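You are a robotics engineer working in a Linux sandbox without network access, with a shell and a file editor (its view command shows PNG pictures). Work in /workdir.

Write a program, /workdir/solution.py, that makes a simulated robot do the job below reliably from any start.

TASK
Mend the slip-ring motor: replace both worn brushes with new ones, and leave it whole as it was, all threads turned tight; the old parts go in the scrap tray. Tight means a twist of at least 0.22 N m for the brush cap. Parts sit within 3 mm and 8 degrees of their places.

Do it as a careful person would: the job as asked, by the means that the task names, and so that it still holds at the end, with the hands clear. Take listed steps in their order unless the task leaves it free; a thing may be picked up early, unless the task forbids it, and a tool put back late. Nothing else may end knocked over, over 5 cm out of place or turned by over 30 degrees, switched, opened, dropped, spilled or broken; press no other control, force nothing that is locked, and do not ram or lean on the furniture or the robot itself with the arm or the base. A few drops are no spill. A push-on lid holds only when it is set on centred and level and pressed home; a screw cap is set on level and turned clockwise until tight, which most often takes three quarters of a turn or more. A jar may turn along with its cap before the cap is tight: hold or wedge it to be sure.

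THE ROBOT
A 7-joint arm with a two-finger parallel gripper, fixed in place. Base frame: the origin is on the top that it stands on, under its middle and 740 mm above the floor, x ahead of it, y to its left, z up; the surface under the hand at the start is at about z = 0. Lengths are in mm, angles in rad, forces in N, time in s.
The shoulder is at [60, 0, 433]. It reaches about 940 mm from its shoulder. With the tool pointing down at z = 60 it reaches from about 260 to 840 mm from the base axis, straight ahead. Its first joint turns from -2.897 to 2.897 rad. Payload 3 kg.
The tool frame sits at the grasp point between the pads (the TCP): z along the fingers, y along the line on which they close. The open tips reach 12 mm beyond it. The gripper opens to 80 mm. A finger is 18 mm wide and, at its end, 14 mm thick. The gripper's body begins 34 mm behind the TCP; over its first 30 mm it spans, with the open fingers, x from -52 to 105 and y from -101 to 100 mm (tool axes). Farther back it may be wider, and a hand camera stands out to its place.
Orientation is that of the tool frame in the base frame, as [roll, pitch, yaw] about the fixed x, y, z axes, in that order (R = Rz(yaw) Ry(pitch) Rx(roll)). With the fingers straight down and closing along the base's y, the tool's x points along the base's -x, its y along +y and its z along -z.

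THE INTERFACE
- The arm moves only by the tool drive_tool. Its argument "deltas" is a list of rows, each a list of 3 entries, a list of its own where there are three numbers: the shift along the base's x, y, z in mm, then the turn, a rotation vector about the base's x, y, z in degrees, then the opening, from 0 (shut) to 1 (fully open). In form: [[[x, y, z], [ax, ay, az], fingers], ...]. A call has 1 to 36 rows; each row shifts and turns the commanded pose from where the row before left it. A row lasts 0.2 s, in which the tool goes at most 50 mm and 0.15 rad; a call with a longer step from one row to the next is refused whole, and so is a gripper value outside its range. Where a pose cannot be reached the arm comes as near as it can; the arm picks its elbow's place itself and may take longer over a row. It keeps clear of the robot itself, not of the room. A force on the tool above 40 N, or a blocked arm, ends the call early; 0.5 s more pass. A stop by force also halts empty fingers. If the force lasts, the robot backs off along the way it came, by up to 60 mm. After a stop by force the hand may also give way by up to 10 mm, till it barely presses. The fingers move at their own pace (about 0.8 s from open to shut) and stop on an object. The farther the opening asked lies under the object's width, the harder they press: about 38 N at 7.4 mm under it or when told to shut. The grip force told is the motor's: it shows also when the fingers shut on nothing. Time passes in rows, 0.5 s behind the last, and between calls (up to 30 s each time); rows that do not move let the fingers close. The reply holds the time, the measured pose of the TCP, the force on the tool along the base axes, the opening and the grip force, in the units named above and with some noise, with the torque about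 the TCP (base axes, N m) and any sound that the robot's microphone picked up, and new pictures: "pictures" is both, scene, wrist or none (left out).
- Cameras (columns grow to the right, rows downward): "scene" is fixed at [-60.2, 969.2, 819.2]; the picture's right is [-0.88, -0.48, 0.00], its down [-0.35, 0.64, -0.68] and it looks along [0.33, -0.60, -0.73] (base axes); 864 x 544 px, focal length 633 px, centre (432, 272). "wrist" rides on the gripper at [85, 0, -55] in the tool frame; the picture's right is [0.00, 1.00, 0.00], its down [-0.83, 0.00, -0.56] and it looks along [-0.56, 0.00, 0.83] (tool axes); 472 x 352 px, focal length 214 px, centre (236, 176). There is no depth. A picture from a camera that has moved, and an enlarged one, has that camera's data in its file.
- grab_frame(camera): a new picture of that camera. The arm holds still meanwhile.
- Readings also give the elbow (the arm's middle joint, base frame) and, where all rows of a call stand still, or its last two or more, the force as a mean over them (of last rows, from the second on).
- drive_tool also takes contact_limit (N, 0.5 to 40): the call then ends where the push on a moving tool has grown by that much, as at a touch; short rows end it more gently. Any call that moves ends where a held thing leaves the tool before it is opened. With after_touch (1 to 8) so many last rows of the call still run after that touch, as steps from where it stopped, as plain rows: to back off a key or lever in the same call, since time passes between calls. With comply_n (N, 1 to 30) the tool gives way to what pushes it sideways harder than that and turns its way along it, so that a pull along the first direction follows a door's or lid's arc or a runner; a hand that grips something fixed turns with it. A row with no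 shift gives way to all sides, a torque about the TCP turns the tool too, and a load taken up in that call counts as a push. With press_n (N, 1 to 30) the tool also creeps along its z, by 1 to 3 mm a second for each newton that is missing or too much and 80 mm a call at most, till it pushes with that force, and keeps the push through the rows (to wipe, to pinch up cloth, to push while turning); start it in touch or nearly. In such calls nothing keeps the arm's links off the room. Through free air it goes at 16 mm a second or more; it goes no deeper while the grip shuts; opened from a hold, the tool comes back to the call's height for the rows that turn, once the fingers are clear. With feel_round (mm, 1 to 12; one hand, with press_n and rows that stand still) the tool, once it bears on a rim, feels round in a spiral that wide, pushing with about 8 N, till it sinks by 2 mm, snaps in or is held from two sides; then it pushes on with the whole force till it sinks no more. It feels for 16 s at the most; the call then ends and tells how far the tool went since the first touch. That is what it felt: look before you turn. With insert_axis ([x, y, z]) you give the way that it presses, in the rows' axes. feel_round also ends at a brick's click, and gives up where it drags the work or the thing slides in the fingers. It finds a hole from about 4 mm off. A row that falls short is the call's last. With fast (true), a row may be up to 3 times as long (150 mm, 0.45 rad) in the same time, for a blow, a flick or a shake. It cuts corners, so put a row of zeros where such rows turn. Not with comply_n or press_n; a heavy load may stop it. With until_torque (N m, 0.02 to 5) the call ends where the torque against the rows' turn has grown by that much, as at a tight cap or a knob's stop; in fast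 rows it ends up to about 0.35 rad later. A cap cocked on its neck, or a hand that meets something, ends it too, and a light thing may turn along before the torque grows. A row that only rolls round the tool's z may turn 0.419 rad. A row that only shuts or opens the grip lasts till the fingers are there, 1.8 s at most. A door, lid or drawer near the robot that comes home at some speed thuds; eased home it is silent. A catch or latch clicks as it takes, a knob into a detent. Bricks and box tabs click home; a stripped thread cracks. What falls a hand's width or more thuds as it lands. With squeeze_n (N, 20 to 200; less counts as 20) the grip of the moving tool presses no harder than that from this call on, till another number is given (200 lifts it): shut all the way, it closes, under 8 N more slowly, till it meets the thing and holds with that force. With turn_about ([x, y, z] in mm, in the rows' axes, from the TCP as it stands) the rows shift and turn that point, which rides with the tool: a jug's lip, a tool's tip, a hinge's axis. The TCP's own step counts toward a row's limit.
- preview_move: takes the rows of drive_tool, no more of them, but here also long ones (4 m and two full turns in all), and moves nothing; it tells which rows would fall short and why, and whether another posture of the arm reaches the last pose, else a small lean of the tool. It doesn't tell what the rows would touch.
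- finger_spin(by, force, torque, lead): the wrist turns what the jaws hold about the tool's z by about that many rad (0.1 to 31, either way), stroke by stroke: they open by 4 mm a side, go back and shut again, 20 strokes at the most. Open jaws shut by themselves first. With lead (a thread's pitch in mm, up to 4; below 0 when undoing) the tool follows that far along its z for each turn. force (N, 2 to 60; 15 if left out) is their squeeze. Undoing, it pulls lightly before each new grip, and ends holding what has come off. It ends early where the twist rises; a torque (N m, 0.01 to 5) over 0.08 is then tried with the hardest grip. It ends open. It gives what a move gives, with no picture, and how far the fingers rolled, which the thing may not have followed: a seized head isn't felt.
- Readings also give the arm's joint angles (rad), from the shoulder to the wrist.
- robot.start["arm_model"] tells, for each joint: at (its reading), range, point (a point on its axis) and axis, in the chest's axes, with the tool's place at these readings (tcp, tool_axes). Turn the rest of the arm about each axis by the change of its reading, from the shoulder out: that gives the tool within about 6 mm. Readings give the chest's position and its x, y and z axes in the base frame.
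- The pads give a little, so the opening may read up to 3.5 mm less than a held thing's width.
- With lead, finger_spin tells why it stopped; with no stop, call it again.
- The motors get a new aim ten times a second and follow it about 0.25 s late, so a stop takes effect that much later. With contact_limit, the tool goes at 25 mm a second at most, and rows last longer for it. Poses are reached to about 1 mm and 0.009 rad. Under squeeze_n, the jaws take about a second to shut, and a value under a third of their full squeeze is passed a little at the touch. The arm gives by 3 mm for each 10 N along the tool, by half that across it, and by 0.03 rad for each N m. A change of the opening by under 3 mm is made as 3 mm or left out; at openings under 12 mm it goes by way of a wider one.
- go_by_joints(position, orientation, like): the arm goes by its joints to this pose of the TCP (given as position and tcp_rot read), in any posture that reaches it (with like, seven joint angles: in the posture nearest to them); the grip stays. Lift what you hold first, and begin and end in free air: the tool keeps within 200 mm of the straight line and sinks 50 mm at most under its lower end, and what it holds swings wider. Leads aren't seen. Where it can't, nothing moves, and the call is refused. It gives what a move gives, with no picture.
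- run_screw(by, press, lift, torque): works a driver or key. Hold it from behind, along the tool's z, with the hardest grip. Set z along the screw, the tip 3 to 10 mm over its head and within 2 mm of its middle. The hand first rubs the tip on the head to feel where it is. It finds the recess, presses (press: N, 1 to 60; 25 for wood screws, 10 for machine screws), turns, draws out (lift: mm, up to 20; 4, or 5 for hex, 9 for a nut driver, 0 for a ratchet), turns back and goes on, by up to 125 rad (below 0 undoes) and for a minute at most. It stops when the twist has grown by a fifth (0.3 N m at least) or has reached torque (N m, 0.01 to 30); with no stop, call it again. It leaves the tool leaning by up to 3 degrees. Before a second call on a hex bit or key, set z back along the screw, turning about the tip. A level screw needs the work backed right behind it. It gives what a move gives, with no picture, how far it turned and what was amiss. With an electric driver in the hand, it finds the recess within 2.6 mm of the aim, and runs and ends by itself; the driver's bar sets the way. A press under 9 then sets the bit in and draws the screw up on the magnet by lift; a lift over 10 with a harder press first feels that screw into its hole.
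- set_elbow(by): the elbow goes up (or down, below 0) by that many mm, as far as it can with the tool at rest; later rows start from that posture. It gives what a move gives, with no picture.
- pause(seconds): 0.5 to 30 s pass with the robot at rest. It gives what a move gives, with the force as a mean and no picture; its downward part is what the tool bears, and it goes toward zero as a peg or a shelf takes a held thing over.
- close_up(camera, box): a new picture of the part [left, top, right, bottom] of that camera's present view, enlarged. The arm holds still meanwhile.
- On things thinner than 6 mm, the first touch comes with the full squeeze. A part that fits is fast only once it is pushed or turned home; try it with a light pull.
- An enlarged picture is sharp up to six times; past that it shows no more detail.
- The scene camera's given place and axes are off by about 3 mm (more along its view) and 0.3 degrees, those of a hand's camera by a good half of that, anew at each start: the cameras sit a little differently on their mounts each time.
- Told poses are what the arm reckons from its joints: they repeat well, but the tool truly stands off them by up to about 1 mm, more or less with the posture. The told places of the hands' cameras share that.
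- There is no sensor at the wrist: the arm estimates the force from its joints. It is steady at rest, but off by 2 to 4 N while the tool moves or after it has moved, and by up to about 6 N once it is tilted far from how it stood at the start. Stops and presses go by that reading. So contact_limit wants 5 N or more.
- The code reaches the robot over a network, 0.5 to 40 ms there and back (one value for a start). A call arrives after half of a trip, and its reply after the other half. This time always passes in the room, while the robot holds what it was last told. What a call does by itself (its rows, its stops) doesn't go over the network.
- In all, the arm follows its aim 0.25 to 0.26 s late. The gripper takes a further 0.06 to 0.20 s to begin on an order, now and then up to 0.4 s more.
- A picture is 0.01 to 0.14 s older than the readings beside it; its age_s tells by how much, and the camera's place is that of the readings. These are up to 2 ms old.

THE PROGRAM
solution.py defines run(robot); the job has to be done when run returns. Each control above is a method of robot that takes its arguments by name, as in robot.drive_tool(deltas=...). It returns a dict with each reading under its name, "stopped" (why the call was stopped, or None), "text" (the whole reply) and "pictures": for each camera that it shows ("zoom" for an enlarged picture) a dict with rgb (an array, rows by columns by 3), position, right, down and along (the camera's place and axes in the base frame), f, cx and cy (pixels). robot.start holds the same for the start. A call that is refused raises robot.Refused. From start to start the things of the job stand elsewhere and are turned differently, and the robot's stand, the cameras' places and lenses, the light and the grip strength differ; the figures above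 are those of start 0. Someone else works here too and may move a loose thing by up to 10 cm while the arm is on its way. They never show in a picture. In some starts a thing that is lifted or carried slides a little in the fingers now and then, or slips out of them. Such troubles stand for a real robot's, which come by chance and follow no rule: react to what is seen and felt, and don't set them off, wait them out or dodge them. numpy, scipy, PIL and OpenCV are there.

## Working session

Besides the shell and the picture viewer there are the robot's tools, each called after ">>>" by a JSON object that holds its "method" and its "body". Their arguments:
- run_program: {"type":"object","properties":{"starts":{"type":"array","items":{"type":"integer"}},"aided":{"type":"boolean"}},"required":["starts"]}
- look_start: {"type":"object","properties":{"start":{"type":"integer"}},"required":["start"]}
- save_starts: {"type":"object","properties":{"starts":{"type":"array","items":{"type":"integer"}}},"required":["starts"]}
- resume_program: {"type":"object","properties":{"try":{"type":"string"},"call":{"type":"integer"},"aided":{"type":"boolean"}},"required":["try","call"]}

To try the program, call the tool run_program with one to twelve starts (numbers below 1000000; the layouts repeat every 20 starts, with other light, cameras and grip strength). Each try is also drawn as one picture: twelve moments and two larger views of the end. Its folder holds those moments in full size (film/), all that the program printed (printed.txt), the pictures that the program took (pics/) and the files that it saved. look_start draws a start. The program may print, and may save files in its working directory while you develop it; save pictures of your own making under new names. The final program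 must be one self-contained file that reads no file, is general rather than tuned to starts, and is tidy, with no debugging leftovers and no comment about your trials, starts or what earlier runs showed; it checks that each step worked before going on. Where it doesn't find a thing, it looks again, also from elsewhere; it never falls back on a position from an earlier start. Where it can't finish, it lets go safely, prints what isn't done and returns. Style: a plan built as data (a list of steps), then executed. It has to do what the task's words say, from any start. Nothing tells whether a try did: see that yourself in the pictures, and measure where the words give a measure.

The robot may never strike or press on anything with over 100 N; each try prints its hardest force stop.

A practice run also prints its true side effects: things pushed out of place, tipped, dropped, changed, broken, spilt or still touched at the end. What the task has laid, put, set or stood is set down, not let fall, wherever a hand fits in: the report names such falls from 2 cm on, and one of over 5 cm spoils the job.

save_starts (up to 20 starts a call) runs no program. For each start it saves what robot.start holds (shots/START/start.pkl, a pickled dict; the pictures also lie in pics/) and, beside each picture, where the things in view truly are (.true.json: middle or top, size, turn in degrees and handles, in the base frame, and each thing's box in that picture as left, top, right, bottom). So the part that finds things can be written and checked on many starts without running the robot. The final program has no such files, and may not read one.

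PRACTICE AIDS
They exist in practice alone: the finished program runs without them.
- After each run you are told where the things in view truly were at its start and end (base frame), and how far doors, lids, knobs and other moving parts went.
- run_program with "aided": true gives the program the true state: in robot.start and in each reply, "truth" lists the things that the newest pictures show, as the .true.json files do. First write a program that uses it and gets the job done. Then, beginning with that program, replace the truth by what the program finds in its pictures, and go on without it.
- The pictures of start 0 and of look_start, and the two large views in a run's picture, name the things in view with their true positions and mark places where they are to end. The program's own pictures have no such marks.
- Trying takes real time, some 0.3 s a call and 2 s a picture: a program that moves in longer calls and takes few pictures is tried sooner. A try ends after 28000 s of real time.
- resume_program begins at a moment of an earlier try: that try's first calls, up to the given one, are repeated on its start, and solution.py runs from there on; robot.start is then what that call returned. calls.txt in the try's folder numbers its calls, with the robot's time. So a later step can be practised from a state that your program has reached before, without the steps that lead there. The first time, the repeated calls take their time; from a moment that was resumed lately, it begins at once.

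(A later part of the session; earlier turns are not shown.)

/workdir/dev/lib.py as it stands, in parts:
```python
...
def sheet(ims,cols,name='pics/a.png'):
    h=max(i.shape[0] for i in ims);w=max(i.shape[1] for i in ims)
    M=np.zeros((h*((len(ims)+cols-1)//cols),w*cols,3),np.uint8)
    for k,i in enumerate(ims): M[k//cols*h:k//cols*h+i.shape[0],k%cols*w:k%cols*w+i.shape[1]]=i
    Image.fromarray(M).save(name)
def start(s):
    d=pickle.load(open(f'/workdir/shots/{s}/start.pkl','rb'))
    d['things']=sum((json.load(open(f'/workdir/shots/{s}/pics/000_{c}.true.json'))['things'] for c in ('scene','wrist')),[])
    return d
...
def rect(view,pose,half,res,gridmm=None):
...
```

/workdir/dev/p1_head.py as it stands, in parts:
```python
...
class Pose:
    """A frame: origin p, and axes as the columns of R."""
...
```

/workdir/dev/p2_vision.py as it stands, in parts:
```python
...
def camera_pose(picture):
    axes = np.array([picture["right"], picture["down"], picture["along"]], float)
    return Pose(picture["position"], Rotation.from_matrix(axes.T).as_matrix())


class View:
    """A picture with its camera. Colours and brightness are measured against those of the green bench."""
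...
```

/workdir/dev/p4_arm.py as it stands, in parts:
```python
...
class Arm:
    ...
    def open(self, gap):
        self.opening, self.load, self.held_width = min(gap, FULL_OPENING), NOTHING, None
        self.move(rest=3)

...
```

```bash
cd /workdir; cat dev/p5_job.py; cat dev/wrap.py dev/ed.py dev/lib.py dev/lg.sh
```

```text
# ---------------------------------------------------------------- the bench and getting about on it

class Bench:
    """What is known of the things on the bench, and moves and looks that keep clear of them."""

    def __init__(self, arm):
        self.arm = arm
        self.motor = self.leaflet = self.tray = None
        self.overviews = []

    def distance(self, points):
        """How far the nearest of these points is from the bench and the large things on it."""
        gaps = [points[:, 2], cylinder_distance(np.hypot(*points.T[:2]), points[:, 2], STAND_RADIUS, 0, STAND_HEIGHT)]
        if self.motor:
            x, y, z = (local := self.motor.inverse()(points)).T
            gaps += [cylinder_distance(np.hypot(y, z - MOTOR_AXIS_HEIGHT), x, radius, start, end)
                     for start, end, radius in MOTOR_DRUMS]
            gaps += [cylinder_distance(np.hypot(x, y), z, CAP_RADIUS, MOTOR_AXIS_HEIGHT, CAP_SEATED_TOP),
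                     box_distance(local, *MOTOR_FEET)]
        if self.leaflet:
            local = self.leaflet.inverse()(points)
            block = box_distance(local, (-LEAFLET_WIDTH / 2, 0, 0), (LEAFLET_WIDTH / 2, LEAFLET_DEPTH, LEAFLET_HEIGHT))
            gaps.append(np.maximum(block, local @ unit(np.array([0, -LEAFLET_HEIGHT, LEAFLET_LEAN]))))
        if self.tray:
            half = np.array(TRAY_SIZE) / 2
            gaps.append(box_distance(self.tray.inverse()(points), np.r_[-half, 0], np.r_[half, TRAY_RIM]))
        return np.min(gaps)

    def easiest(self, poses, enough=25.0):
        """Of these tool poses, one that the arm reaches and that has room for the hand, with little turning."""
        def cost(pose):
            room = self.distance(pose(hand_points()))
            beyond = self.arm.joints.posture(pose) is None
            return 200 * (room < 4) + 100 * beyond + max(enough - room, 0) + abs(roll_at(pose) - self.arm.roll)
        best = min(poses, key=cost)
        if self.distance(best(hand_points())) < 4:
            raise Trouble("there is no room for the hand")
        return best

    def travel(self, target):
        """Go up as far as needed, across, and down to the target."""
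        arm, start = self.arm, self.arm.aim
        body = np.vstack([hand_points(), finger_points(arm.gap), arm.load])
        lowest = max(start.p[2], target.p[2])
        for height in np.arange(lowest, max(lowest, LEAFLET_HEIGHT + 80) + 15, 15):
            over = [Pose(at_height(pose.p, height), pose.R) for pose in (start, target)]
            swept = np.vstack([pose(body) for pose in way_between(*over, 25, arm.roll)[0]])
            if self.distance(swept) > 15 and swept[:, 2].min() > BRUSH_TOP_IN_RACK + 15:
                break
        if abs(arm.reply["joint angles"][2]) > ELBOW_DRIFT:
            arm.move(over.pop(0))
            arm.straighten()
        arm.move(*over, target, rest=1)

    def hover(self, point, headings=ALL_ROUND, back=0.0):
        """Bring the tool over a point, or so far back from it that the camera looks nearly straight down on it."""
        body = np.vstack([hand_points(), finger_points(self.arm.gap), self.arm.load])
        poses = []
        for heading in headings:
            pose = self.arm.joints.within_reach(point - back * turn(Z * heading)[:, 0], heading)
            while self.distance(pose(body)) < 15:
                pose = pose.shifted(10 * Z)
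            poses.append(pose)
        low = min(pose.p[2] for pose in poses)
        self.travel(self.easiest([pose for pose in poses if pose.p[2] < low + 40], enough=15))

    def overlook(self, point):
        """Look out over a point from high up, with the camera on the robot's side."""
        way = unit(at_height(point, 0))
        place = way * np.clip(point @ way - 130, 340, 480) + 420 * Z
        self.arm.move(Pose(place, hanging(heading_of(-way))), rest=1)
        return self.arm.look()

    def find(self, name, template, near, step, good):
        """Look for a thing from over its last known place, then where the scene camera suggests, then round about."""
        def places():
            yield near
            for _, pose in search(self.arm.look("scene"), template, self.motor.p, 600, step, count=2):
                yield pose.p
            for angle in np.arange(6) * np.pi / 3:
                yield self.motor(turn(Z * angle) @ X * 280 + 70 * X)

        for place in places():
            if STAND_RADIUS < np.hypot(*place[:2]) < 900 and (not self.leaflet or self.leaflet.inverse()(place)[1] < 100):
                self.hover(at_height(place, 200))
                score, pose = search(self.arm.look(), template, place, 240, step)[0]
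                if score > good:
                    return pose
        raise Trouble(f"the {name} is not found")

    def free_place(self):
        """A spot of bare bench in easy reach, as wide as the hand and near the motor."""
        axis = np.arange(-800, 801, 10)
        points = grid(axis, axis, [0])
        bare = np.any([view.sample(view.mask("bench"), points) for view in self.overviews], 0)
        bare = ndimage.median_filter(bare.reshape(len(axis), -1), 3)
        room = 10 * ndimage.distance_transform_edt(np.pad(bare, 1))[1:-1, 1:-1].ravel()
        reach = np.hypot(*(points - self.arm.joints.points[0]).T[:2])
        worth = np.minimum(room, 140) - 0.1 * np.linalg.norm(points - self.motor.p, axis=1)
        best = np.where((reach > 360) & (reach < 620), worth, -np.inf).argmax()
        if room[best] < 60:
            raise Trouble("there is no free place on the bench")
        return points[best]

    def pick(self, grasps, outline):
        """Grip a thing with this outline by the easiest of the grasps."""
        arm = self.arm
        grasp = self.easiest(grasps)
        way = grasp.R[:, 2]
        local = grasp.inverse()(outline)
        back = FINGER_TIP + 5 - local[:, 2].min()
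        arm.open(np.ptp(local[:, 1]) * 1.25 + 11)
        self.travel(grasp.shifted(-(back + 12) * way))
        arm.move(grasp.shifted(-back * way), step=10)
        if arm.feel(back * way) and (grasp.p - arm.pose.p) @ way > 4:
            raise Trouble("the fingers do not pass the part")
        arm.grip(outline)

    def put(self, spot, axes, above=30.0):
        """Set what is held down over a spot, with the tool's axes as the easiest of these, and draw back."""
        arm = self.arm
        poses = []
        for R in axes:
            load, fingers = arm.load @ R.T, finger_points(arm.gap) @ R.T
            poses.append(Pose(spot - at_height(load.mean(0), min(load[:, 2].min(), fingers[:, 2].min())), R))
        down = self.easiest(poses, enough=40)
        self.travel(down.shifted(above * Z))
        if not arm.feel(-(above + 8) * Z):
            raise Trouble("the part does not come to rest")
        if arm.pose.p[2] > down.p[2] + 18:
            raise Trouble("something is in the part's way")
        arm.open(arm.gap * 1.3 + 5)
        arm.shift(-45 * down.R[:, 2])


# ---------------------------------------------------------------- the job

def upright(reach, height=0.0, heading=0.0):
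    """The moves of a thing that stays upright."""
    return shifts(reach * X, reach * Y, height * Z) + turns(heading * Z)


def extent(pose, radius, *heights):
    return pose(np.vstack([circle(radius, z, 16)[:, :3] for z in heights]))


def cap_outline(cap):
    return extent(cap, CAP_RADIUS, 0, CAP_HEIGHT)


def brush_outline(brush):
    return brush(grid([-1, 1], [-1, 1], [0, 2]) * (BRUSH_THICKNESS, BRUSH_WIDTH, BRUSH_LENGTH) / 2)


class Job:
    def __init__(self, robot):
        self.arm = Arm(robot)
        self.bench = Bench(self.arm)
        self.holder = self.cap_place = self.cap_top = None
        self.scrapped = 0

    @property
    def across_slots(self):
        """The hand's heading for work on the holder: closing across the slots, the camera away from the motor."""
        return self.bench.motor.heading + np.pi

    def measure(self, name, shape, guess, moves, points, good=0.5):
        """Place a thing exactly in an enlarged picture of these points."""
        self.view = self.arm.look_at(points)
        pose, share = fit_edges([self.view], shape, guess, moves)
        if share < good:
            raise Trouble(f"the {name} is not seen clearly")
        return pose

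    def survey(self):
        arm, bench = self.arm, self.bench
        arm.calibrate()
        template = motor_template()
        scene = arm.view(arm.robot.start["pictures"]["scene"], "scene")
        for _ in range(3):
            view = bench.overlook(search(scene, template, 0 * Z, 900, 20)[0][1].p)
            bench.overviews += [scene, view]
            score, motor = search(view, template, 0 * Z, 900, 15)[0]
            if score > 0.75:
                break
            scene = arm.look("scene")
        else:
            raise Trouble("the motor is not found")
        bench.motor = motor
        score, leaflet = search(view, leaflet_template(), motor.p, 450, 20)[0]
        bench.leaflet = leaflet if score > 0.7 else None
        bench.tray = max((search(view, tray_template(), motor.p, 700, 20)[0] for view in bench.overviews),
                         key=lambda found: found[0])[1]

    def see_cap(self, top, headings=ALL_ROUND, reach=10.0):
        """The cap's place, with its top about there."""
        self.bench.hover(top + 45 * Z, headings, back=55)
        guess = Pose(top, hanging(0))
        return self.measure("cap", cap_shape, guess, upright(reach, 5), extent(guess, CAP_RADIUS + reach, 0, CAP_HEIGHT))

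    def grip_cap(self, cap, headings):
        self.bench.pick([Pose(cap(CAP_GRIP_DEPTH * Z), hanging(heading)) for heading in headings], cap_outline(cap))

    def take_cap_off(self):
        arm, bench = self.arm, self.bench
        cap = self.see_cap(bench.motor(CAP_SEATED_TOP * Z), [self.across_slots])
        self.cap_top = self.cap_top or cap
        bench.motor = on_bench(cap.p, bench.motor.heading)
        self.grip_cap(cap, [self.across_slots])
        stopped, _ = arm.spin(-26, force=30, torque=1.0)
        if "come off" not in stopped:
            raise Trouble("the cap does not come off")
        if arm.feel(10 * Z, 9):
            raise Trouble("the cap still holds")
        arm.shift(35 * Z)
        self.cap_place = bench.free_place()
        bench.put(self.cap_place, [hanging(heading) for heading in ALL_ROUND])

    def see_slots(self):
        """Place the holder exactly. Returns what stands in each slot: "new", "worn" or None."""
        bench = self.bench
        guess = bench.motor.shifted(HOLDER_TOP * Z)
        bench.hover(guess.p + 55 * Z, [self.across_slots], back=60)
        moves = upright(3, 2, 0.05 if self.holder else 0.3)
        self.holder = self.measure("holder", holder_shape, guess, moves, extent(guess, CAP_RADIUS, 0, 18), good=0.3)
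        bench.motor = on_bench(self.holder.p, self.holder.heading)
        view, content = self.view, {}
        for slot in SLOTS:
            top = self.seat(slot)(grid(np.linspace(-3, 3, 7), np.linspace(-6, 6, 7), [0]))
            level = view.sample(view.level, top)
            worn = view.sample(view.mask("rust"), top).mean() > 0.85 and level.std() < 0.12 * level.mean()
            content[slot] = "new" if view.sample(view.mask("brass"), top).mean() > 0.7 else "worn" if worn else None
        return content

    def seat(self, slot):
        """The frame of a brush that sits in a slot."""
        return Pose(self.holder([slot, 0, BRUSH_TOP_IN_MOTOR - HOLDER_TOP]), hanging(self.across_slots))

    def draw_brush(self, brush):
        """Take an upright brush by its head and draw it up. Returns its frame in tool axes."""
        arm = self.arm
        self.bench.pick([arm.joints.within_reach(brush(BRUSH_GRIP_DEPTH * Z), brush.heading)], brush_outline(brush))
        held = arm.pose.inverse() @ brush
        if arm.feel(32 * Z, 15):
            raise Trouble("the brush sticks")
        return held

    def step_aside(self, along):
        """Carry a brush off the motor, to the side away from the leaflet."""
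        spot = self.bench.motor([along, 110, BRUSH_TOP_IN_MOTOR + BRUSH_LENGTH + 5])
        self.bench.travel(self.arm.joints.within_reach(spot, self.across_slots))

    def scrap_brush(self, slot):
        arm, bench = self.arm, self.bench
        if self.see_slots()[slot] != "worn":
            raise Trouble("there is no worn brush in the slot")
        self.draw_brush(self.seat(slot))
        self.step_aside(0)
        self.step_aside(200)
        bench.tray = bench.find("scrap tray", tray_template(), bench.tray.p, 12, 0.85)
        side = np.sign(bench.tray.R[:, 0] @ bench.tray.p) * (1 if self.scrapped == 0 else -1)
        spot = bench.tray([18 * side, 0, TRAY_FLOOR])
        bench.put(spot, [arm.joints.within_reach(spot + BRUSH_LENGTH * Z, heading).R for heading in ALL_ROUND], above=45)
        self.scrapped += 1

    def see_new_brush(self):
        """A new brush that still stands in its rack."""
        arm, bench = self.arm, self.bench
        template = standing_brush_template("brass")
        near = search(bench.overviews[-1], template, bench.motor.p, 400, 6)[0][1].p
        top = at_height(bench.find("new brush", template, near, 5, 0.7).p, BRUSH_TOP_IN_RACK)
        bench.hover(top + 35 * Z, [self.across_slots, self.across_slots + np.pi], back=25)
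        guess = Pose(top, hanging(arm.aim.heading))
        shape = brush_shape(NEW_CARBON, [((-30, -30, 34), (30, 30, 50))])
        return self.measure("new brush", shape, guess, upright(6, 1.5, 0.3), extent(guess, 16, 0, 34))

    def see_held_brush(self, held):
        """How the brush lies in the fingers, seen against the bare bench."""
        self.step_aside(-40)
        tool, pads = self.arm.pose, [((-9, y, -9), (9, y + 5, 12)) for y in (-12.5, 7.5)]
        guess, (_, y, z) = tool @ held, tool.R.T
        moves = shifts(y, 8 * z) + turns(0.2 * y)
        brush = self.measure("held brush", brush_shape(NEW_CARBON, pads), guess, moves, extent(guess, 14, 0, 52))
        slid = np.linalg.norm(brush(BRUSH_LENGTH * Z) - guess(BRUSH_LENGTH * Z)) > 1.5
        return tool.inverse() @ brush if slid else held

    def insert_brush(self, slot, held):
        """Returns how far over its seat the brush came to a stop."""
        arm = self.arm
        depth = BRUSH_LENGTH - BRUSH_TOP_IN_MOTOR + HOLDER_TOP
        self.bench.travel(self.seat(slot).shifted((depth + 25) * Z) @ held.inverse())
        self.holder = self.measure("holder", holder_shape, self.holder, upright(1.5, 0, 0.01),
                                   extent(self.holder, CAP_RADIUS, 0), good=0.3)
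        seated = self.seat(slot) @ held.inverse()
        for gap in (14, 6):
            arm.move(seated.shifted((depth + gap) * Z), step=8)
        arm.feel(-(depth + 10) * Z, 9)
        if arm.pose.p[2] - seated.p[2] > depth - 6:
            arm.move(rest=5, press_n=10, feel_round=3)
        return arm.pose.p[2] - seated.p[2]

    def fit_brush(self, slot):
        arm = self.arm
        if slot == SLOTS[1] and self.see_slots()[slot]:
            raise Trouble("the slot is not empty")
        held = self.draw_brush(self.see_new_brush())
        for _ in range(3):
            held = self.see_held_brush(held)
            if self.insert_brush(slot, held) < 10:
                break
            arm.feel(20 * Z, 15)
        else:
            raise Trouble("the brush does not enter its slot")
        arm.open(BRUSH_WIDTH + 14)
        arm.shift(30 * Z)
        if self.see_slots()[slot] != "new":
            raise Trouble("the brush does not stand in its slot")

    def screw_cap_on(self):
        arm, bench = self.arm, self.bench
        rough = bench.find("cap", cap_template(), self.cap_place, 8, 0.8)
        cap = self.see_cap(at_height(rough.p, CAP_HEIGHT))
        cap = Pose(at_height(cap.p, CAP_HEIGHT), cap.R)
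        self.grip_cap(cap, arm.pose.heading + ALL_ROUND)
        held = arm.pose.inverse() @ Pose(cap.p, hanging(arm.pose.heading))
        arm.shift(30 * Z)
        start = Pose(self.holder((THREAD_START + CAP_HEIGHT - HOLDER_TOP) * Z), hanging(self.across_slots))
        bench.travel(start.shifted(45 * Z) @ held.inverse())
        tool = arm.pose
        x, y, z = tool.R.T
        cap = self.measure("cap", cap_shape, tool @ held, shifts(y, 8 * z) + turns(0.1 * y), cap_outline(tool @ held), good=0.3)
        on_thread = start @ held.inverse()
        arm.move(on_thread.shifted(28 * Z), step=10)
        arm.feel(-35 * Z)
        if abs(arm.pose.p[2] - on_thread.p[2]) > 3.5:
            raise Trouble("the cap does not sit on its thread")
        stopped, rolled = arm.spin(28, force=10, torque=0.35)
        if "torque" not in stopped or rolled < 12:
            raise Trouble("the cap does not come tight")
        arm.open(FULL_OPENING)
        arm.move(Pose(arm.aim.p, hanging(self.across_slots)))
        arm.grip(cap_outline(self.cap_top), force=27)
        arm.move(Pose(arm.aim.p, hanging(self.across_slots - 0.4)), rest=2)
        arm.open(FULL_OPENING)
        arm.shift(50 * Z)
        cap = self.see_cap(bench.motor(CAP_SEATED_TOP * Z), [self.across_slots], reach=3)
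        if np.linalg.norm(cap.p - self.cap_top.p) > 2:
            raise Trouble("the cap does not sit as it did")


PLAN = [
    ("survey the bench", Job.survey),
    ("take the cap off", Job.take_cap_off),
    ("scrap the first worn brush", Job.scrap_brush, SLOTS[0]),
    ("scrap the second worn brush", Job.scrap_brush, SLOTS[1]),
    ("fit the first new brush", Job.fit_brush, SLOTS[1]),
    ("fit the second new brush", Job.fit_brush, SLOTS[0]),
    ("screw the cap on", Job.screw_cap_on),
]


def run(robot):
    job = Job(robot)
    for name, step, *arguments in PLAN:
        try:
            step(job, *arguments)
        except Trouble as trouble:
            print(f"Not done: {name}: {trouble}")
            return
    print("Done.")


# ================================================================ development wrapper
import pickle as _pk, traceback as _tb, sys as _sys, time as _time
np.set_printoptions(precision=2, suppress=True, linewidth=200)
_log = open('log.txt', 'w'); _S = dict(n=0, arm=None, brief=[])
def L(*a): print(*a, file=_log, flush=True)
def _where():
    f = _sys._getframe(2); names = []
    while f:
        if f.f_code.co_name[0] not in '_<' and f.f_code.co_name not in ('run', 'move', 'call'): names.append(f.f_code.co_name)
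        if f.f_code.co_name == 'run': break
        f = f.f_back
    return '/'.join(names[::-1])
_call = Arm.call
def _dcall(self, control, **kw):
    _S['arm'] = self; before = self.aim; _S['calls'] = _S.get('calls', 0) + 1
    try: st = _call(self, control, **kw)
    except Exception as e:
        L('REFUSED', control, e); raise
    r = self.reply
    if control in ('grab_frame', 'close_up'):
        L(f"#{_S['calls']} {r['clock']:6.1f} {_where()} {control} {kw} -> v{_S['n']+1}"); return st
    err = ''
    if control == 'drive_tool':
        aim = before.p + np.sum([d[0] for d in kw['deltas']], 0); err = f"n{len(kw['deltas'])} e{self.pose.p - aim}"
    l, h = lean_and_heading(self.pose)
    snd = [x for x in r['text'].split('\n') if 'sound' in x or 'heard' in x]
    L(f"#{_S['calls']} {r['clock']:6.1f} {_where()} p{self.pose.p} h{np.degrees(h):.1f} l{np.degrees(l[:2])} {err} F{r['contact_force']} M{r['moment'][2]} g{r['finger_gap']}/{r['grip_force']} q{np.array(r['joint angles'])[[1,2,6]]}", (r['fingers rolled'], r['strokes']) if control == 'finger_spin' else '', st[:90], *snd)
    if snd: _S['brief'].append(f"{r['clock']:.0f}s {_where()} {snd}")
    return st
Arm.call = _dcall
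_view = Arm.view
def _dview(self, picture, camera):
    v = _view(self, picture, camera)
    if _sys._getframe(1).f_code.co_name == 'look_at' and picture is self.robot.start['pictures']['wrist']: return v
    _S['n'] += 1; v.n = _S['n']
    ok, png = cv2.imencode('.png', picture['rgb'])
    _pk.dump(dict(png=png, pic={k: x for k, x in picture.items() if k != 'rgb'}, blind=v.blind.astype(bool) if 0 else cv2.imencode(".png", v.blind)[1], eye=v.eye, axes=v.axes, tool=(self.pose.p, self.pose.R), gap=self.gap, truth=self.reply.get('truth'), where=_where(), camera=camera), open(f"v{v.n}.pkl", 'wb'))
    return v
Arm.view = _dview
def _truth(p):
    t = [(np.linalg.norm(np.array(x.get('centre', x.get('top')))[:2] - p[:2]), i, x) for i, x in enumerate(_S['arm'].reply.get('truth') or [])] if _S['arm'] else []
    if not t: return ''
    x = min(t)[2]; return f"| {x['name']} {x.get('centre', x.get('top'))} yaw {x.get('yaw')} tilt {x.get('tilt')}"
_fit = fit_edges
def fit_edges(views, shape, pose, moves):
    t0 = _time.process_time(); F, q = _fit(views, shape, pose, moves); T = _S['arm'].pose if _S['arm'] else F; G = T.inverse() @ F
    _pk.dump(dict(guess=(pose.p, pose.R), fit=(F.p, F.R), moves=np.array(moves), q=q), open(f"f{views[0].n}_{shape.__qualname__.split('.')[0]}.pkl", 'wb'))
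    L(f"   FIT {shape.__qualname__.split('.')[0]} v{views[0].n} q{q:.2f} p{F.p} h{np.degrees(F.heading):.1f} moved{F.p - pose.p} {np.degrees(Rotation.from_matrix(F.R @ pose.R.T).as_rotvec())}", f"in tool {G.p} {np.degrees(Rotation.from_matrix(G.R).as_rotvec())}" if np.linalg.norm(G.p) < 25 else '', _truth(F.p), f"{_time.process_time()-t0:.1f}s")
    return F, q
_search = search
def search(view, template, *a, **k):
    t0 = _time.process_time(); out = _search(view, template, *a, **k)
    for s, F in out: L(f"   SEARCH {template[0][0]} v{view.n} s{s:.2f} p{F.p[:2]} h{np.degrees(F.heading):.1f}", _truth(F.p), f"{_time.process_time()-t0:.1f}s")
    return out
_init = Trouble.__init__
def _dinit(self, *a):
    _init(self, *a); L('TROUBLE', _where(), a); _S['brief'].append(f"{_S['arm'].reply['clock'] if _S['arm'] else 0:.0f}s #{_S.get('calls')} {_where()}: {a[0][:70]}")
Trouble.__init__ = _dinit
_run = run
def run(robot):
    try: _run(robot)
    except Exception: L(_tb.format_exc()); print(_tb.format_exc()[-600:])
    print(*_S['brief'], sep='\n')
def sub(f,*pairs):
    s=open(f).read()
    for a,b in pairs:
        assert a in s,(f,a); s=s.replace(a,b)
    open(f,'w').write(s)
def between(f,a,b,new):
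    s=open(f).read(); i=s.index(a); j=s.index(b,i) if b else len(s); open(f,'w').write(s[:i]+new+s[j:])
P1,P2,P3,P4,P5=['/workdir/dev/'+n+'.py' for n in ('p1_head','p2_vision','p3_find','p4_arm','p5_job')]
import glob,json,pickle,os
from PIL import Image
for _f in sorted(glob.glob('/workdir/dev/p[0-9]_*.py')): exec(compile(open(_f).read(),_f,'exec'))
np.set_printoptions(precision=2,suppress=True,linewidth=170)
def ld(f):
    d=pickle.load(open(f,'rb')); return d
def tool_of(pic):
    A=np.array([pic['right'],pic['down'],pic['along']]); T=np.array([[0,1,0],[-0.8276,0,-0.5614],[-0.5614,0,0.8276]])
    R=A.T@T; R=Rotation.from_matrix(R).as_matrix(); return Pose(np.array(pic['position'])-R@[85,0,-55],R)
def overlay(view,shape,pose,sc=1,im=None,col=(255,0,255)):
    if im is None: im=cv2.resize(np.clip(view.rgb,0,255).astype(np.uint8),None,fx=sc,fy=sc,interpolation=cv2.INTER_CUBIC)
    e=shape(pose.inverse()(view.eye))
    for p in (view.project(pose(e[:,:3]))+.5)*sc-.5:
        if np.abs(p).max()<5000: cv2.circle(im,(int(round(p[0]*8)),int(round(p[1]*8))),8,col,-1,cv2.LINE_AA,3)
    return im
def sheet(ims,cols,name='pics/a.png'):
    h=max(i.shape[0] for i in ims);w=max(i.shape[1] for i in ims)
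    M=np.zeros((h*((len(ims)+cols-1)//cols),w*cols,3),np.uint8)
    for k,i in enumerate(ims): M[k//cols*h:k//cols*h+i.shape[0],k%cols*w:k%cols*w+i.shape[1]]=i
    Image.fromarray(M).save(name)
def start(s):
    d=pickle.load(open(f'/workdir/shots/{s}/start.pkl','rb'))
    d['things']=sum((json.load(open(f'/workdir/shots/{s}/pics/000_{c}.true.json'))['things'] for c in ('scene','wrist')),[])
    return d
def told(pos,rot): return Pose(pos,Rotation.from_euler('xyz',rot).as_matrix())
_a=np.arctan2(85,125); MOUNT=Pose([85,0,-55],np.array([[0,1,0],[-np.cos(_a),0,-np.sin(_a)],[-np.sin(_a),0,np.cos(_a)]]).T)
def rect(view,pose,half,res,gridmm=None):
    n=int(2*half/res); g=(np.arange(n)-n/2+.5)*res
    P=pose(np.stack(np.broadcast_arrays(g[:,None],g[None,:],0*g[None,:]),-1))
    im=cv2.remap(np.clip(view.rgb,0,255).astype(np.uint8),view.project(P).astype(np.float32),None,cv2.INTER_CUBIC)
    if gridmm:
        for k in np.arange(-(half//gridmm)*gridmm,half,gridmm):
            for j in np.arange(-(half//gridmm)*gridmm,half,gridmm):
                cv2.circle(im,(int(round(k/res+n/2-.5)),int(round(j/res+n/2-.5))),1,(255,0,0) if k==0 or j==0 else (255,255,255),-1)
    return im
def residuals(view,shape,pose,reach=5):
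    e=shape(pose.inverse()(view.eye)); P=pose(e[:,:3]); T=e[:,3:]@pose.R.T; ok=view.contains(view.project(P),4); e,P,T=e[ok],P[ok],T[ok]
    px=view.project(P); n=unit(view.project(P+.1*T)-px)[:,::-1]*[1,-1]; pr=contrast(view,px,n,reach)
    k=pr[:,1:-1].argmax(1)+1; r=np.arange(len(k)); b,m,a=pr[r,k-1],pr[r,k],pr[r,k+1]; off=(k+np.clip(.5*(b-a)/(b-2*m+a-1e-9),-1,1))/2-reach
    groups={}
    for i in r:
        ax=np.abs(e[i,3:]).argmax()
        if abs(e[i,3+ax])<.9999 or abs(np.hypot(*e[i,:2])-22)<.01: continue
        groups.setdefault(tuple('*' if j==ax else round(float(e[i,j]),2) for j in range(3)),[]).append(i)
    for g,idx in groups.items():
        sl=[np.mean(((view.project(P[idx]+.01*pose.R[:,j])-px[idx])*n[idx]).sum(1))*100 for j in range(3)]
        o=np.median(off[idx]); print('  ',g,len(idx),f'str {np.median(m[idx]):.2f} px {o:5.2f} mm:',' '.join(f'{"xyz"[j]}{o/sl[j]:+.2f}' for j in range(3) if abs(sl[j])>1.5))
def rundir(r): return sorted(glob.glob(f'/workdir/runs/{r}*'))[0] if not os.path.isdir(str(r)) else r
def lv(r,n):
    d=ld(f'{rundir(r)}/v{n}.pkl'); pic=dict(d['pic'],rgb=cv2.imdecode(d['png'],1)); v=View(pic,Pose(d['eye'],d['axes'].T))
    if 'blind' in d: v.blind=cv2.imdecode(d['blind'],0)
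    v.tool=Pose(*d['tool']); v.truth=d['truth'] or []; v.gap=d['gap']; v.where=d['where']; v.n=n; v.camera=d['camera']; return v
def lf(r,n,name):
    d=ld(f'{rundir(r)}/f{n}_{name}.pkl'); return Pose(*d['guess']),Pose(*d['fit']),d['moves'],d['q']
def img(v,sc=1): return cv2.resize(np.clip(v.rgb,0,255).astype(np.uint8),None,fx=sc,fy=sc,interpolation=cv2.INTER_CUBIC)
def dots(v,pts,im,sc,col=(255,0,255)):
    for p in (v.project(pts)+.5)*sc-.5:
        if np.abs(p).max()<5000: cv2.circle(im,(int(round(p[0]*8)),int(round(p[1]*8))),12,col,-1,cv2.LINE_AA,3)
    return im
def maskim(v,sc=1):
    im=np.zeros(v.rgb.shape,np.uint8)+60
    for c,k in dict(bench=(0,110,0),motor=(60,120,255),tray=(255,0,0),white=(255,255,255),black=(255,0,255),rust=(160,80,0),brass=(255,255,0)).items(): im[v.mask(c)]=k
    im[v.blind>0]//=3
    return cv2.resize(im,None,fx=sc,fy=sc,interpolation=cv2.INTER_NEAREST)
def tr(v,name): return [t for t in v.truth if t['name']==name]
#!/bin/bash
# lg.sh run [pattern] [after]
f=$(ls -d /workdir/runs/$1* | head -1)/log.txt
if [ -z "$2" ]; then sed 's/  */ /g' $f | grep "FIT\|TROUBLE\|SEARCH" | cut -c1-230
else grep -v "look grab\|close_up" $f | sed 's/  */ /g' | grep -A${3:-0} -E "$2" | cut -c1-${4:-200}; fi
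```

View /workdir/start0/pics/000_scene.png

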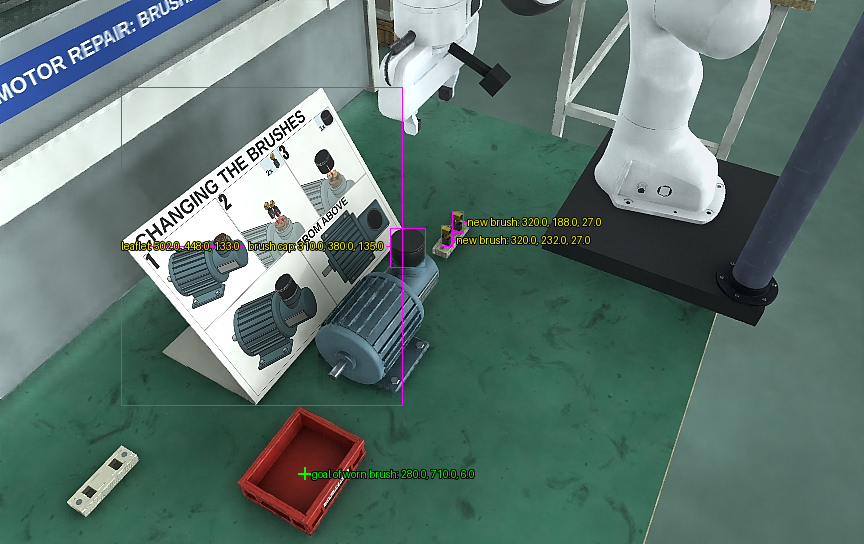

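```bash
cd /workdir; ls runs/022_start12 runs/022_start12/film; dev/lg.sh 022_start12 . 0 220 | tail -30; python3 - <<'E'
exec(open('dev/lib.py').read())
for s in range(20):
    d=start(s)
    names={}
    for t in d['things']: names.setdefault((t['name'],tuple(t.get('centre',t.get('top')))),t)
    print(s, np.round(d['chest position']), np.round(d['position']), [ (n[0][:12], tuple(int(x) for x in n[1][:2]), t.get('yaw')) for n,t in names.items() if 'brush' not in n[0] or 'rack' in n[0]])
E
```

```text
runs/022_start12:
calls.txt
f11_holder_shape.pkl
f13_brush_shape.pkl
f1_finger_shape.pkl
f2_finger_shape.pkl
f6_cap_shape.pkl
f7_holder_shape.pkl
f9_holder_shape.pkl
film
film.png
log.txt
pics
printed.txt
solution.py
v1.pkl
v10.pkl
v11.pkl
v12.pkl
v13.pkl
v2.pkl
v3.pkl
v4.pkl
v5.pkl
v6.pkl
v7.pkl
v8.pkl
v9.pkl

runs/022_start12/film:
00_0s.png
01_7s.png
02_77s.png
03_83s.png
04_89s.png
05_101s.png
06_107s.png
07_120s.png
08_128s.png
09_136s.png
10_160s.png
11_168s.png
#32 113.6 scrap_brush/find/hover/travel p[284.6 615.4 199.5] h-89.9 l[ 0.11 -0.09] n8 e[ 0.05 -0.32 -0.5 ] F[-0.2, -0.8, 1.7] M0.35 g15.4/28.8 q[ 0.63 0.08 -0.3 ] 
 SEARCH tray v8 s1.00 p[281.5 608.05] h-89.1 | scrap tray [280.0, 610.0, 6.0] yaw -90.0 tilt None 0.1s
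#34 116.2 scrap_brush/put/travel p[281.6 625.6 94.7] h-119.8 l[-0.14 -0.02] n9 e[-0.18 -0.21 0.4 ] F[-0.4, -0.9, 1.4] M0.05 g15.4/27.8 q[ 0.87 -0.02 0.17] 
#35 120.3 scrap_brush/put/feel/shift p[281.9 625.9 50. ] h-120.3 l[-0.14 -0.02] n18 e[0.17 0.15 8.58] F[0.5, -0.3, 2.1] M0.27 g15.4/28.3 q[ 0.97 -0.01 0.18] stopped in row 18: the force on the tool changed by as much as 
#36 121.8 scrap_brush/put/open p[281.9 625.9 49.9] h-120.3 l[-0.14 -0.02] n3 e[ 0.17 0.15 -0.1 ] F[0.6, 0.0, 1.1] M0.26 g25.5/0.1 q[ 0.97 -0.01 0.18] 
#37 122.9 scrap_brush/put/shift p[281.3 625.8 95.1] h-120.3 l[-0.14 -0.02] n3 e[-0.43 0.05 0.1 ] F[2.4, 1.1, -0.5] M0.12 g25.5/0.0 q[ 0.86 -0.01 0.18] 
#38 126.1 scrap_brush/see_slots/hover/travel p[309. 339.4 184.4] h-90.1 l[0.17 0.02] n13 e[-0.95 -0.22 -0.6 ] F[1.1, -0.2, 0.7] M0.2 g25.5/0.0 q[ 0.17 0.08 -0.61] 
 FIT holder_shape v9 q0.73 p[309.67 279.78 130.93] h89.9 moved[-0.29 0.16 0.93] [ 0. 0. -0.12] | worn brush [310.0, 290.0, 125.0] yaw -90.0 tilt 0 0.1s
#40 127.5 scrap_brush/draw_brush/pick/open p[309. 339.4 184.4] h-90.1 l[0.17 0.02] n3 e[-0.67 -0.15 -0.42] F[1.0, -0.3, 0.8] M0.21 g31.5/0.0 q[ 0.17 0.08 -0.6 ] 
#41 129.1 scrap_brush/draw_brush/pick/travel p[309.5 289.3 178.2] h-90.1 l[0.17 0.02] n5 e[-0.19 -0.48 0.27] F[0.7, 0.7, 0.9] M0.1 g31.5/0.1 q[ 0.12 0.07 -0.69] 
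#42 130.0 scrap_brush/draw_brush/pick p[309.4 289.7 165.5] h-90.1 l[0.11 0.02] n2 e[-0.29 -0.08 -0.43] F[0.3, 0.9, 2.1] M0.38 g31.5/0.1 q[ 0.17 0.06 -0.68] 
#43 131.9 scrap_brush/draw_brush/pick/feel/shift p[309.3 289.3 145.6] h-90.1 l[0.11 0.02] n7 e[-0.31 -0.45 -0.2 ] F[-0.4, -0.7, 1.6] M0.5 g31.5/0.1 q[ 0.24 0.01 -0.71] 
#44 133.4 scrap_brush/draw_brush/pick/grip p[309.3 289.4 145.7] h-90.1 l[0.17 0.02] n3 e[-0.31 -0.35 -0.1 ] F[-0.4, -0.7, 1.6] M0.49 g15.4/28.1 q[ 0.24 0.01 -0.71] 
#45 136.2 scrap_brush/draw_brush/feel/shift p[309.5 289.5 177.2] h-90.1 l[0.17 0.02] n11 e[-0.11 -0.25 -0.6 ] F[1.9, -0.4, -3.9] M0.23 g15.4/28.0 q[ 0.12 0.01 -0.71] 
#46 137.9 scrap_brush/step_aside/travel p[199.4 280.1 198.5] h-90.2 l[-0.17 0.21] n6 e[-0.27 0.11 -0.5 ] F[1.6, 0.1, 1.7] M0.25 g15.4/27.9 q[-0.11 0.17 -0.51] 
#47 140.1 scrap_brush/step_aside/travel p[199.9 480.2 199.3] h-90.2 l[-0.17 0.21] n8 e[-0.17 0.21 0.3 ] F[1.4, -1.3, -0.2] M0.2 g15.4/27.7 q[ 0.29 0.23 -0.18] 
#48 142.0 scrap_brush/find/hover/travel p[282.1 607.8 199.5] h-90.2 l[-0.17 0.21] n7 e[ 0.6 -0.25 -0.5 ] F[0.5, -0.7, -0.6] M0.32 g15.4/28.3 q[ 0.61 0.16 -0.26] 
 SEARCH tray v10 s1.00 p[281.39 608.71] h-88.5 | worn brush [282.0, 608.0, 179.0] yaw -90.0 tilt 0 0.1s
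#50 147.6 scrap_brush/put/travel p[281.7 590.5 93.3] h59.7 l[-0.05 -0.08] n24 e[-0.71 -0.4 -0.38] F[2.2, -0.7, 0.5] M0.33 g15.4/28.1 q[ 0.91 0.52 -2.53] 
#51 151.6 scrap_brush/put/feel/shift p[282.1 590.6 49.5] h60.2 l[0.02 0.03] n18 e[-0.1 -0.18 8.93] F[1.2, -1.1, 0.3] M0.46 g15.4/28.2 q[ 1. 0.47 -2.52] stopped in row 17: the force on the tool changed by as much as was a
#52 152.9 scrap_brush/put/open p[282.1 590.6 49.5] h60.2 l[0.02 0.03] n3 e[-0.1 -0.18 -0. ] F[1.4, -1.3, 0.0] M0.47 g25.5/0.1 q[ 1. 0.47 -2.52] 
#53 154.2 scrap_brush/put/shift p[281.7 590.4 94.1] h60.2 l[0.02 0.03] n4 e[-0.5 -0.38 -0.4 ] F[0.8, -0.7, -2.2] M0.08 g25.5/0.0 q[ 0.91 0.53 -2.54] 
#54 159.6 fit_brush/see_slots/hover/travel p[310. 339.9 185. ] h-89.9 l[-0.11 -0.21] n24 e[0.21 0.12 0. ] F[0.8, 0.5, 0.9] M0.07 g25.5/0.1 q[ 0.18 0.27 -0.52] 
 FIT holder_shape v11 q0.86 p[309.95 279.65 130.89] h90.0 moved[ 0.28 -0.13 0.89] [0. 0. 0.14] | new brush [320.0, 132.0, 27.0] yaw -90.0 tilt 0 0.1s
 SEARCH brass v5 s0.88 p[319.71 85.52] h-81.1 | new brush [320.0, 88.0, 27.0] yaw -90.0 tilt 0 0.1s
#56 162.4 fit_brush/see_new_brush/find/hover/travel p[319.9 85.7 199.4] h-119.9 l[-3.11 9.45] n10 e[ 0.19 0.18 -0.6 ] F[-0.3, 1.6, 0.0] M0.36 g25.5/0.0 q[-0.18 0.06 -0.74] 
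 SEARCH brass v12 s1.00 p[320.52 87.46] h-91.4 | new brush [320.0, 88.0, 27.0] yaw -90.0 tilt 0 0.1s
#58 167.5 fit_brush/see_new_brush/hover/travel p[320.7 112.7 94.7] h-90.1 l[-0.17 0.02] n10 e[ 0.19 0.24 -0.3 ] F[1.1, 0.8, -0.5] M0.39 g25.5/0.0 q[-0.82 2.17 -2.33] 
 FIT brush_shape v13 q0.87 p[319.85 87.54 50.6 ] h-89.9 moved[-0.67 0.08 0.6 ] [0. 0. 0.13] | new brush [320.0, 88.0, 27.0] yaw -90.0 tilt 0 0.0s
TROUBLE fit_brush/draw_brush/pick/easiest ('there is no room for the hand',)
0 [  0.  -0. 433.] [310. 308. 342.] [('scrap tray', (280, 710), -90.0), ('leaflet', (502, 448), -91.0)]
1 [ -0.   0. 433.] [139. 478. 355.] [('scrap tray', (330, 760), -90.0)]
2 [ -0.  -0. 433.] [ 72. 417. 394.] [('scrap tray', (330, 710), -90.0)]
3 [ -0.   0. 433.] [135. 514. 396.] [('scrap tray', (330, 660), -90.0)]
4 [  0.   0. 433.] [227. 464. 357.] [('scrap tray', (230, 760), -90.0), ('leaflet', (453, 565), -95.0)]
5 [ -0.   0. 433.] [459.  -2. 348.] [('scrap tray', (330, 610), -90.0), ('leaflet', (614, 256), -84.0)]
6 [ -0.  -0. 433.] [425. 136. 332.] [('scrap tray', (330, 610), -90.0), ('leaflet', (615, 241), -85.0)]
7 [ -0.  -0. 433.] [393. 180. 375.] [('scrap tray', (230, 760), -90.0), ('leaflet', (528, 444), -84.0)]
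8 [ -0.   0. 433.] [466. 132. 424.] [('scrap tray', (280, 760), -90.0)]
9 [ -0.   0. 433.] [458. 294. 383.] [('scrap tray', (735, 269), -135.0)]
10 [ -0.   0. 433.] [482.  64. 396.] [('scrap tray', (280, 710), -90.0)]
11 [  0.  -0. 433.] [433. -26. 428.] [('scrap tray', (330, 610), -90.0)]
12 [  0.  -0. 433.] [278. 305. 378.] [('scrap tray', (280, 610), -90.0), ('leaflet', (515, 372), -100.0)]
13 [  0.   0. 433.] [ 370. -314.  372.] [('scrap tray', (332, 134), -45.0)]
14 [  0.   0. 433.] [453. 328. 346.] [('scrap tray', (330, 660), -90.0), ('leaflet', (627, 273), -81.0)]
15 [  0.   0. 433.] [136. 370. 330.] [('scrap tray', (330, 610), -90.0), ('scrap tray', (330, 610), -90.0)]
16 [  0.  -0. 433.] [  98. -470.  351.] [('scrap tray', (660, -230), 180.0), ('leaflet', (228, -453), 176.0)]
17 [ -0.  -0. 433.] [439. 208. 403.] [('scrap tray', (330, 610), -90.0), ('leaflet', (643, 229), -92.0)]
18 [ -0.  -0. 433.] [ 395. -274.  431.] [('scrap tray', (560, -280), 180.0), ('leaflet', (292, -543), -179.0)]
19 [  0.   0. 433.] [ 438. -250.  424.] [('scrap tray', (660, -230), 180.0), ('leaflet', (443, -498), -162.0)]
```

```bash
cd /workdir; python3 - <<'E'
exec(open('dev/lib.py').read())
ims=[]
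for s in (0,1,5,8,9,12,13,16,18,19,3,15):
    d=start(s); v=View(d['pictures']['scene'],camera_pose(d['pictures']['scene']))
    im=rect(v,Pose([0,0,100]),450,2.4,100)
    cv2.putText(im,str(s),(5,20),0,.7,(255,255,0),2); ims.append(im)
sheet(ims,4)
E
```

```text
(no output)
```

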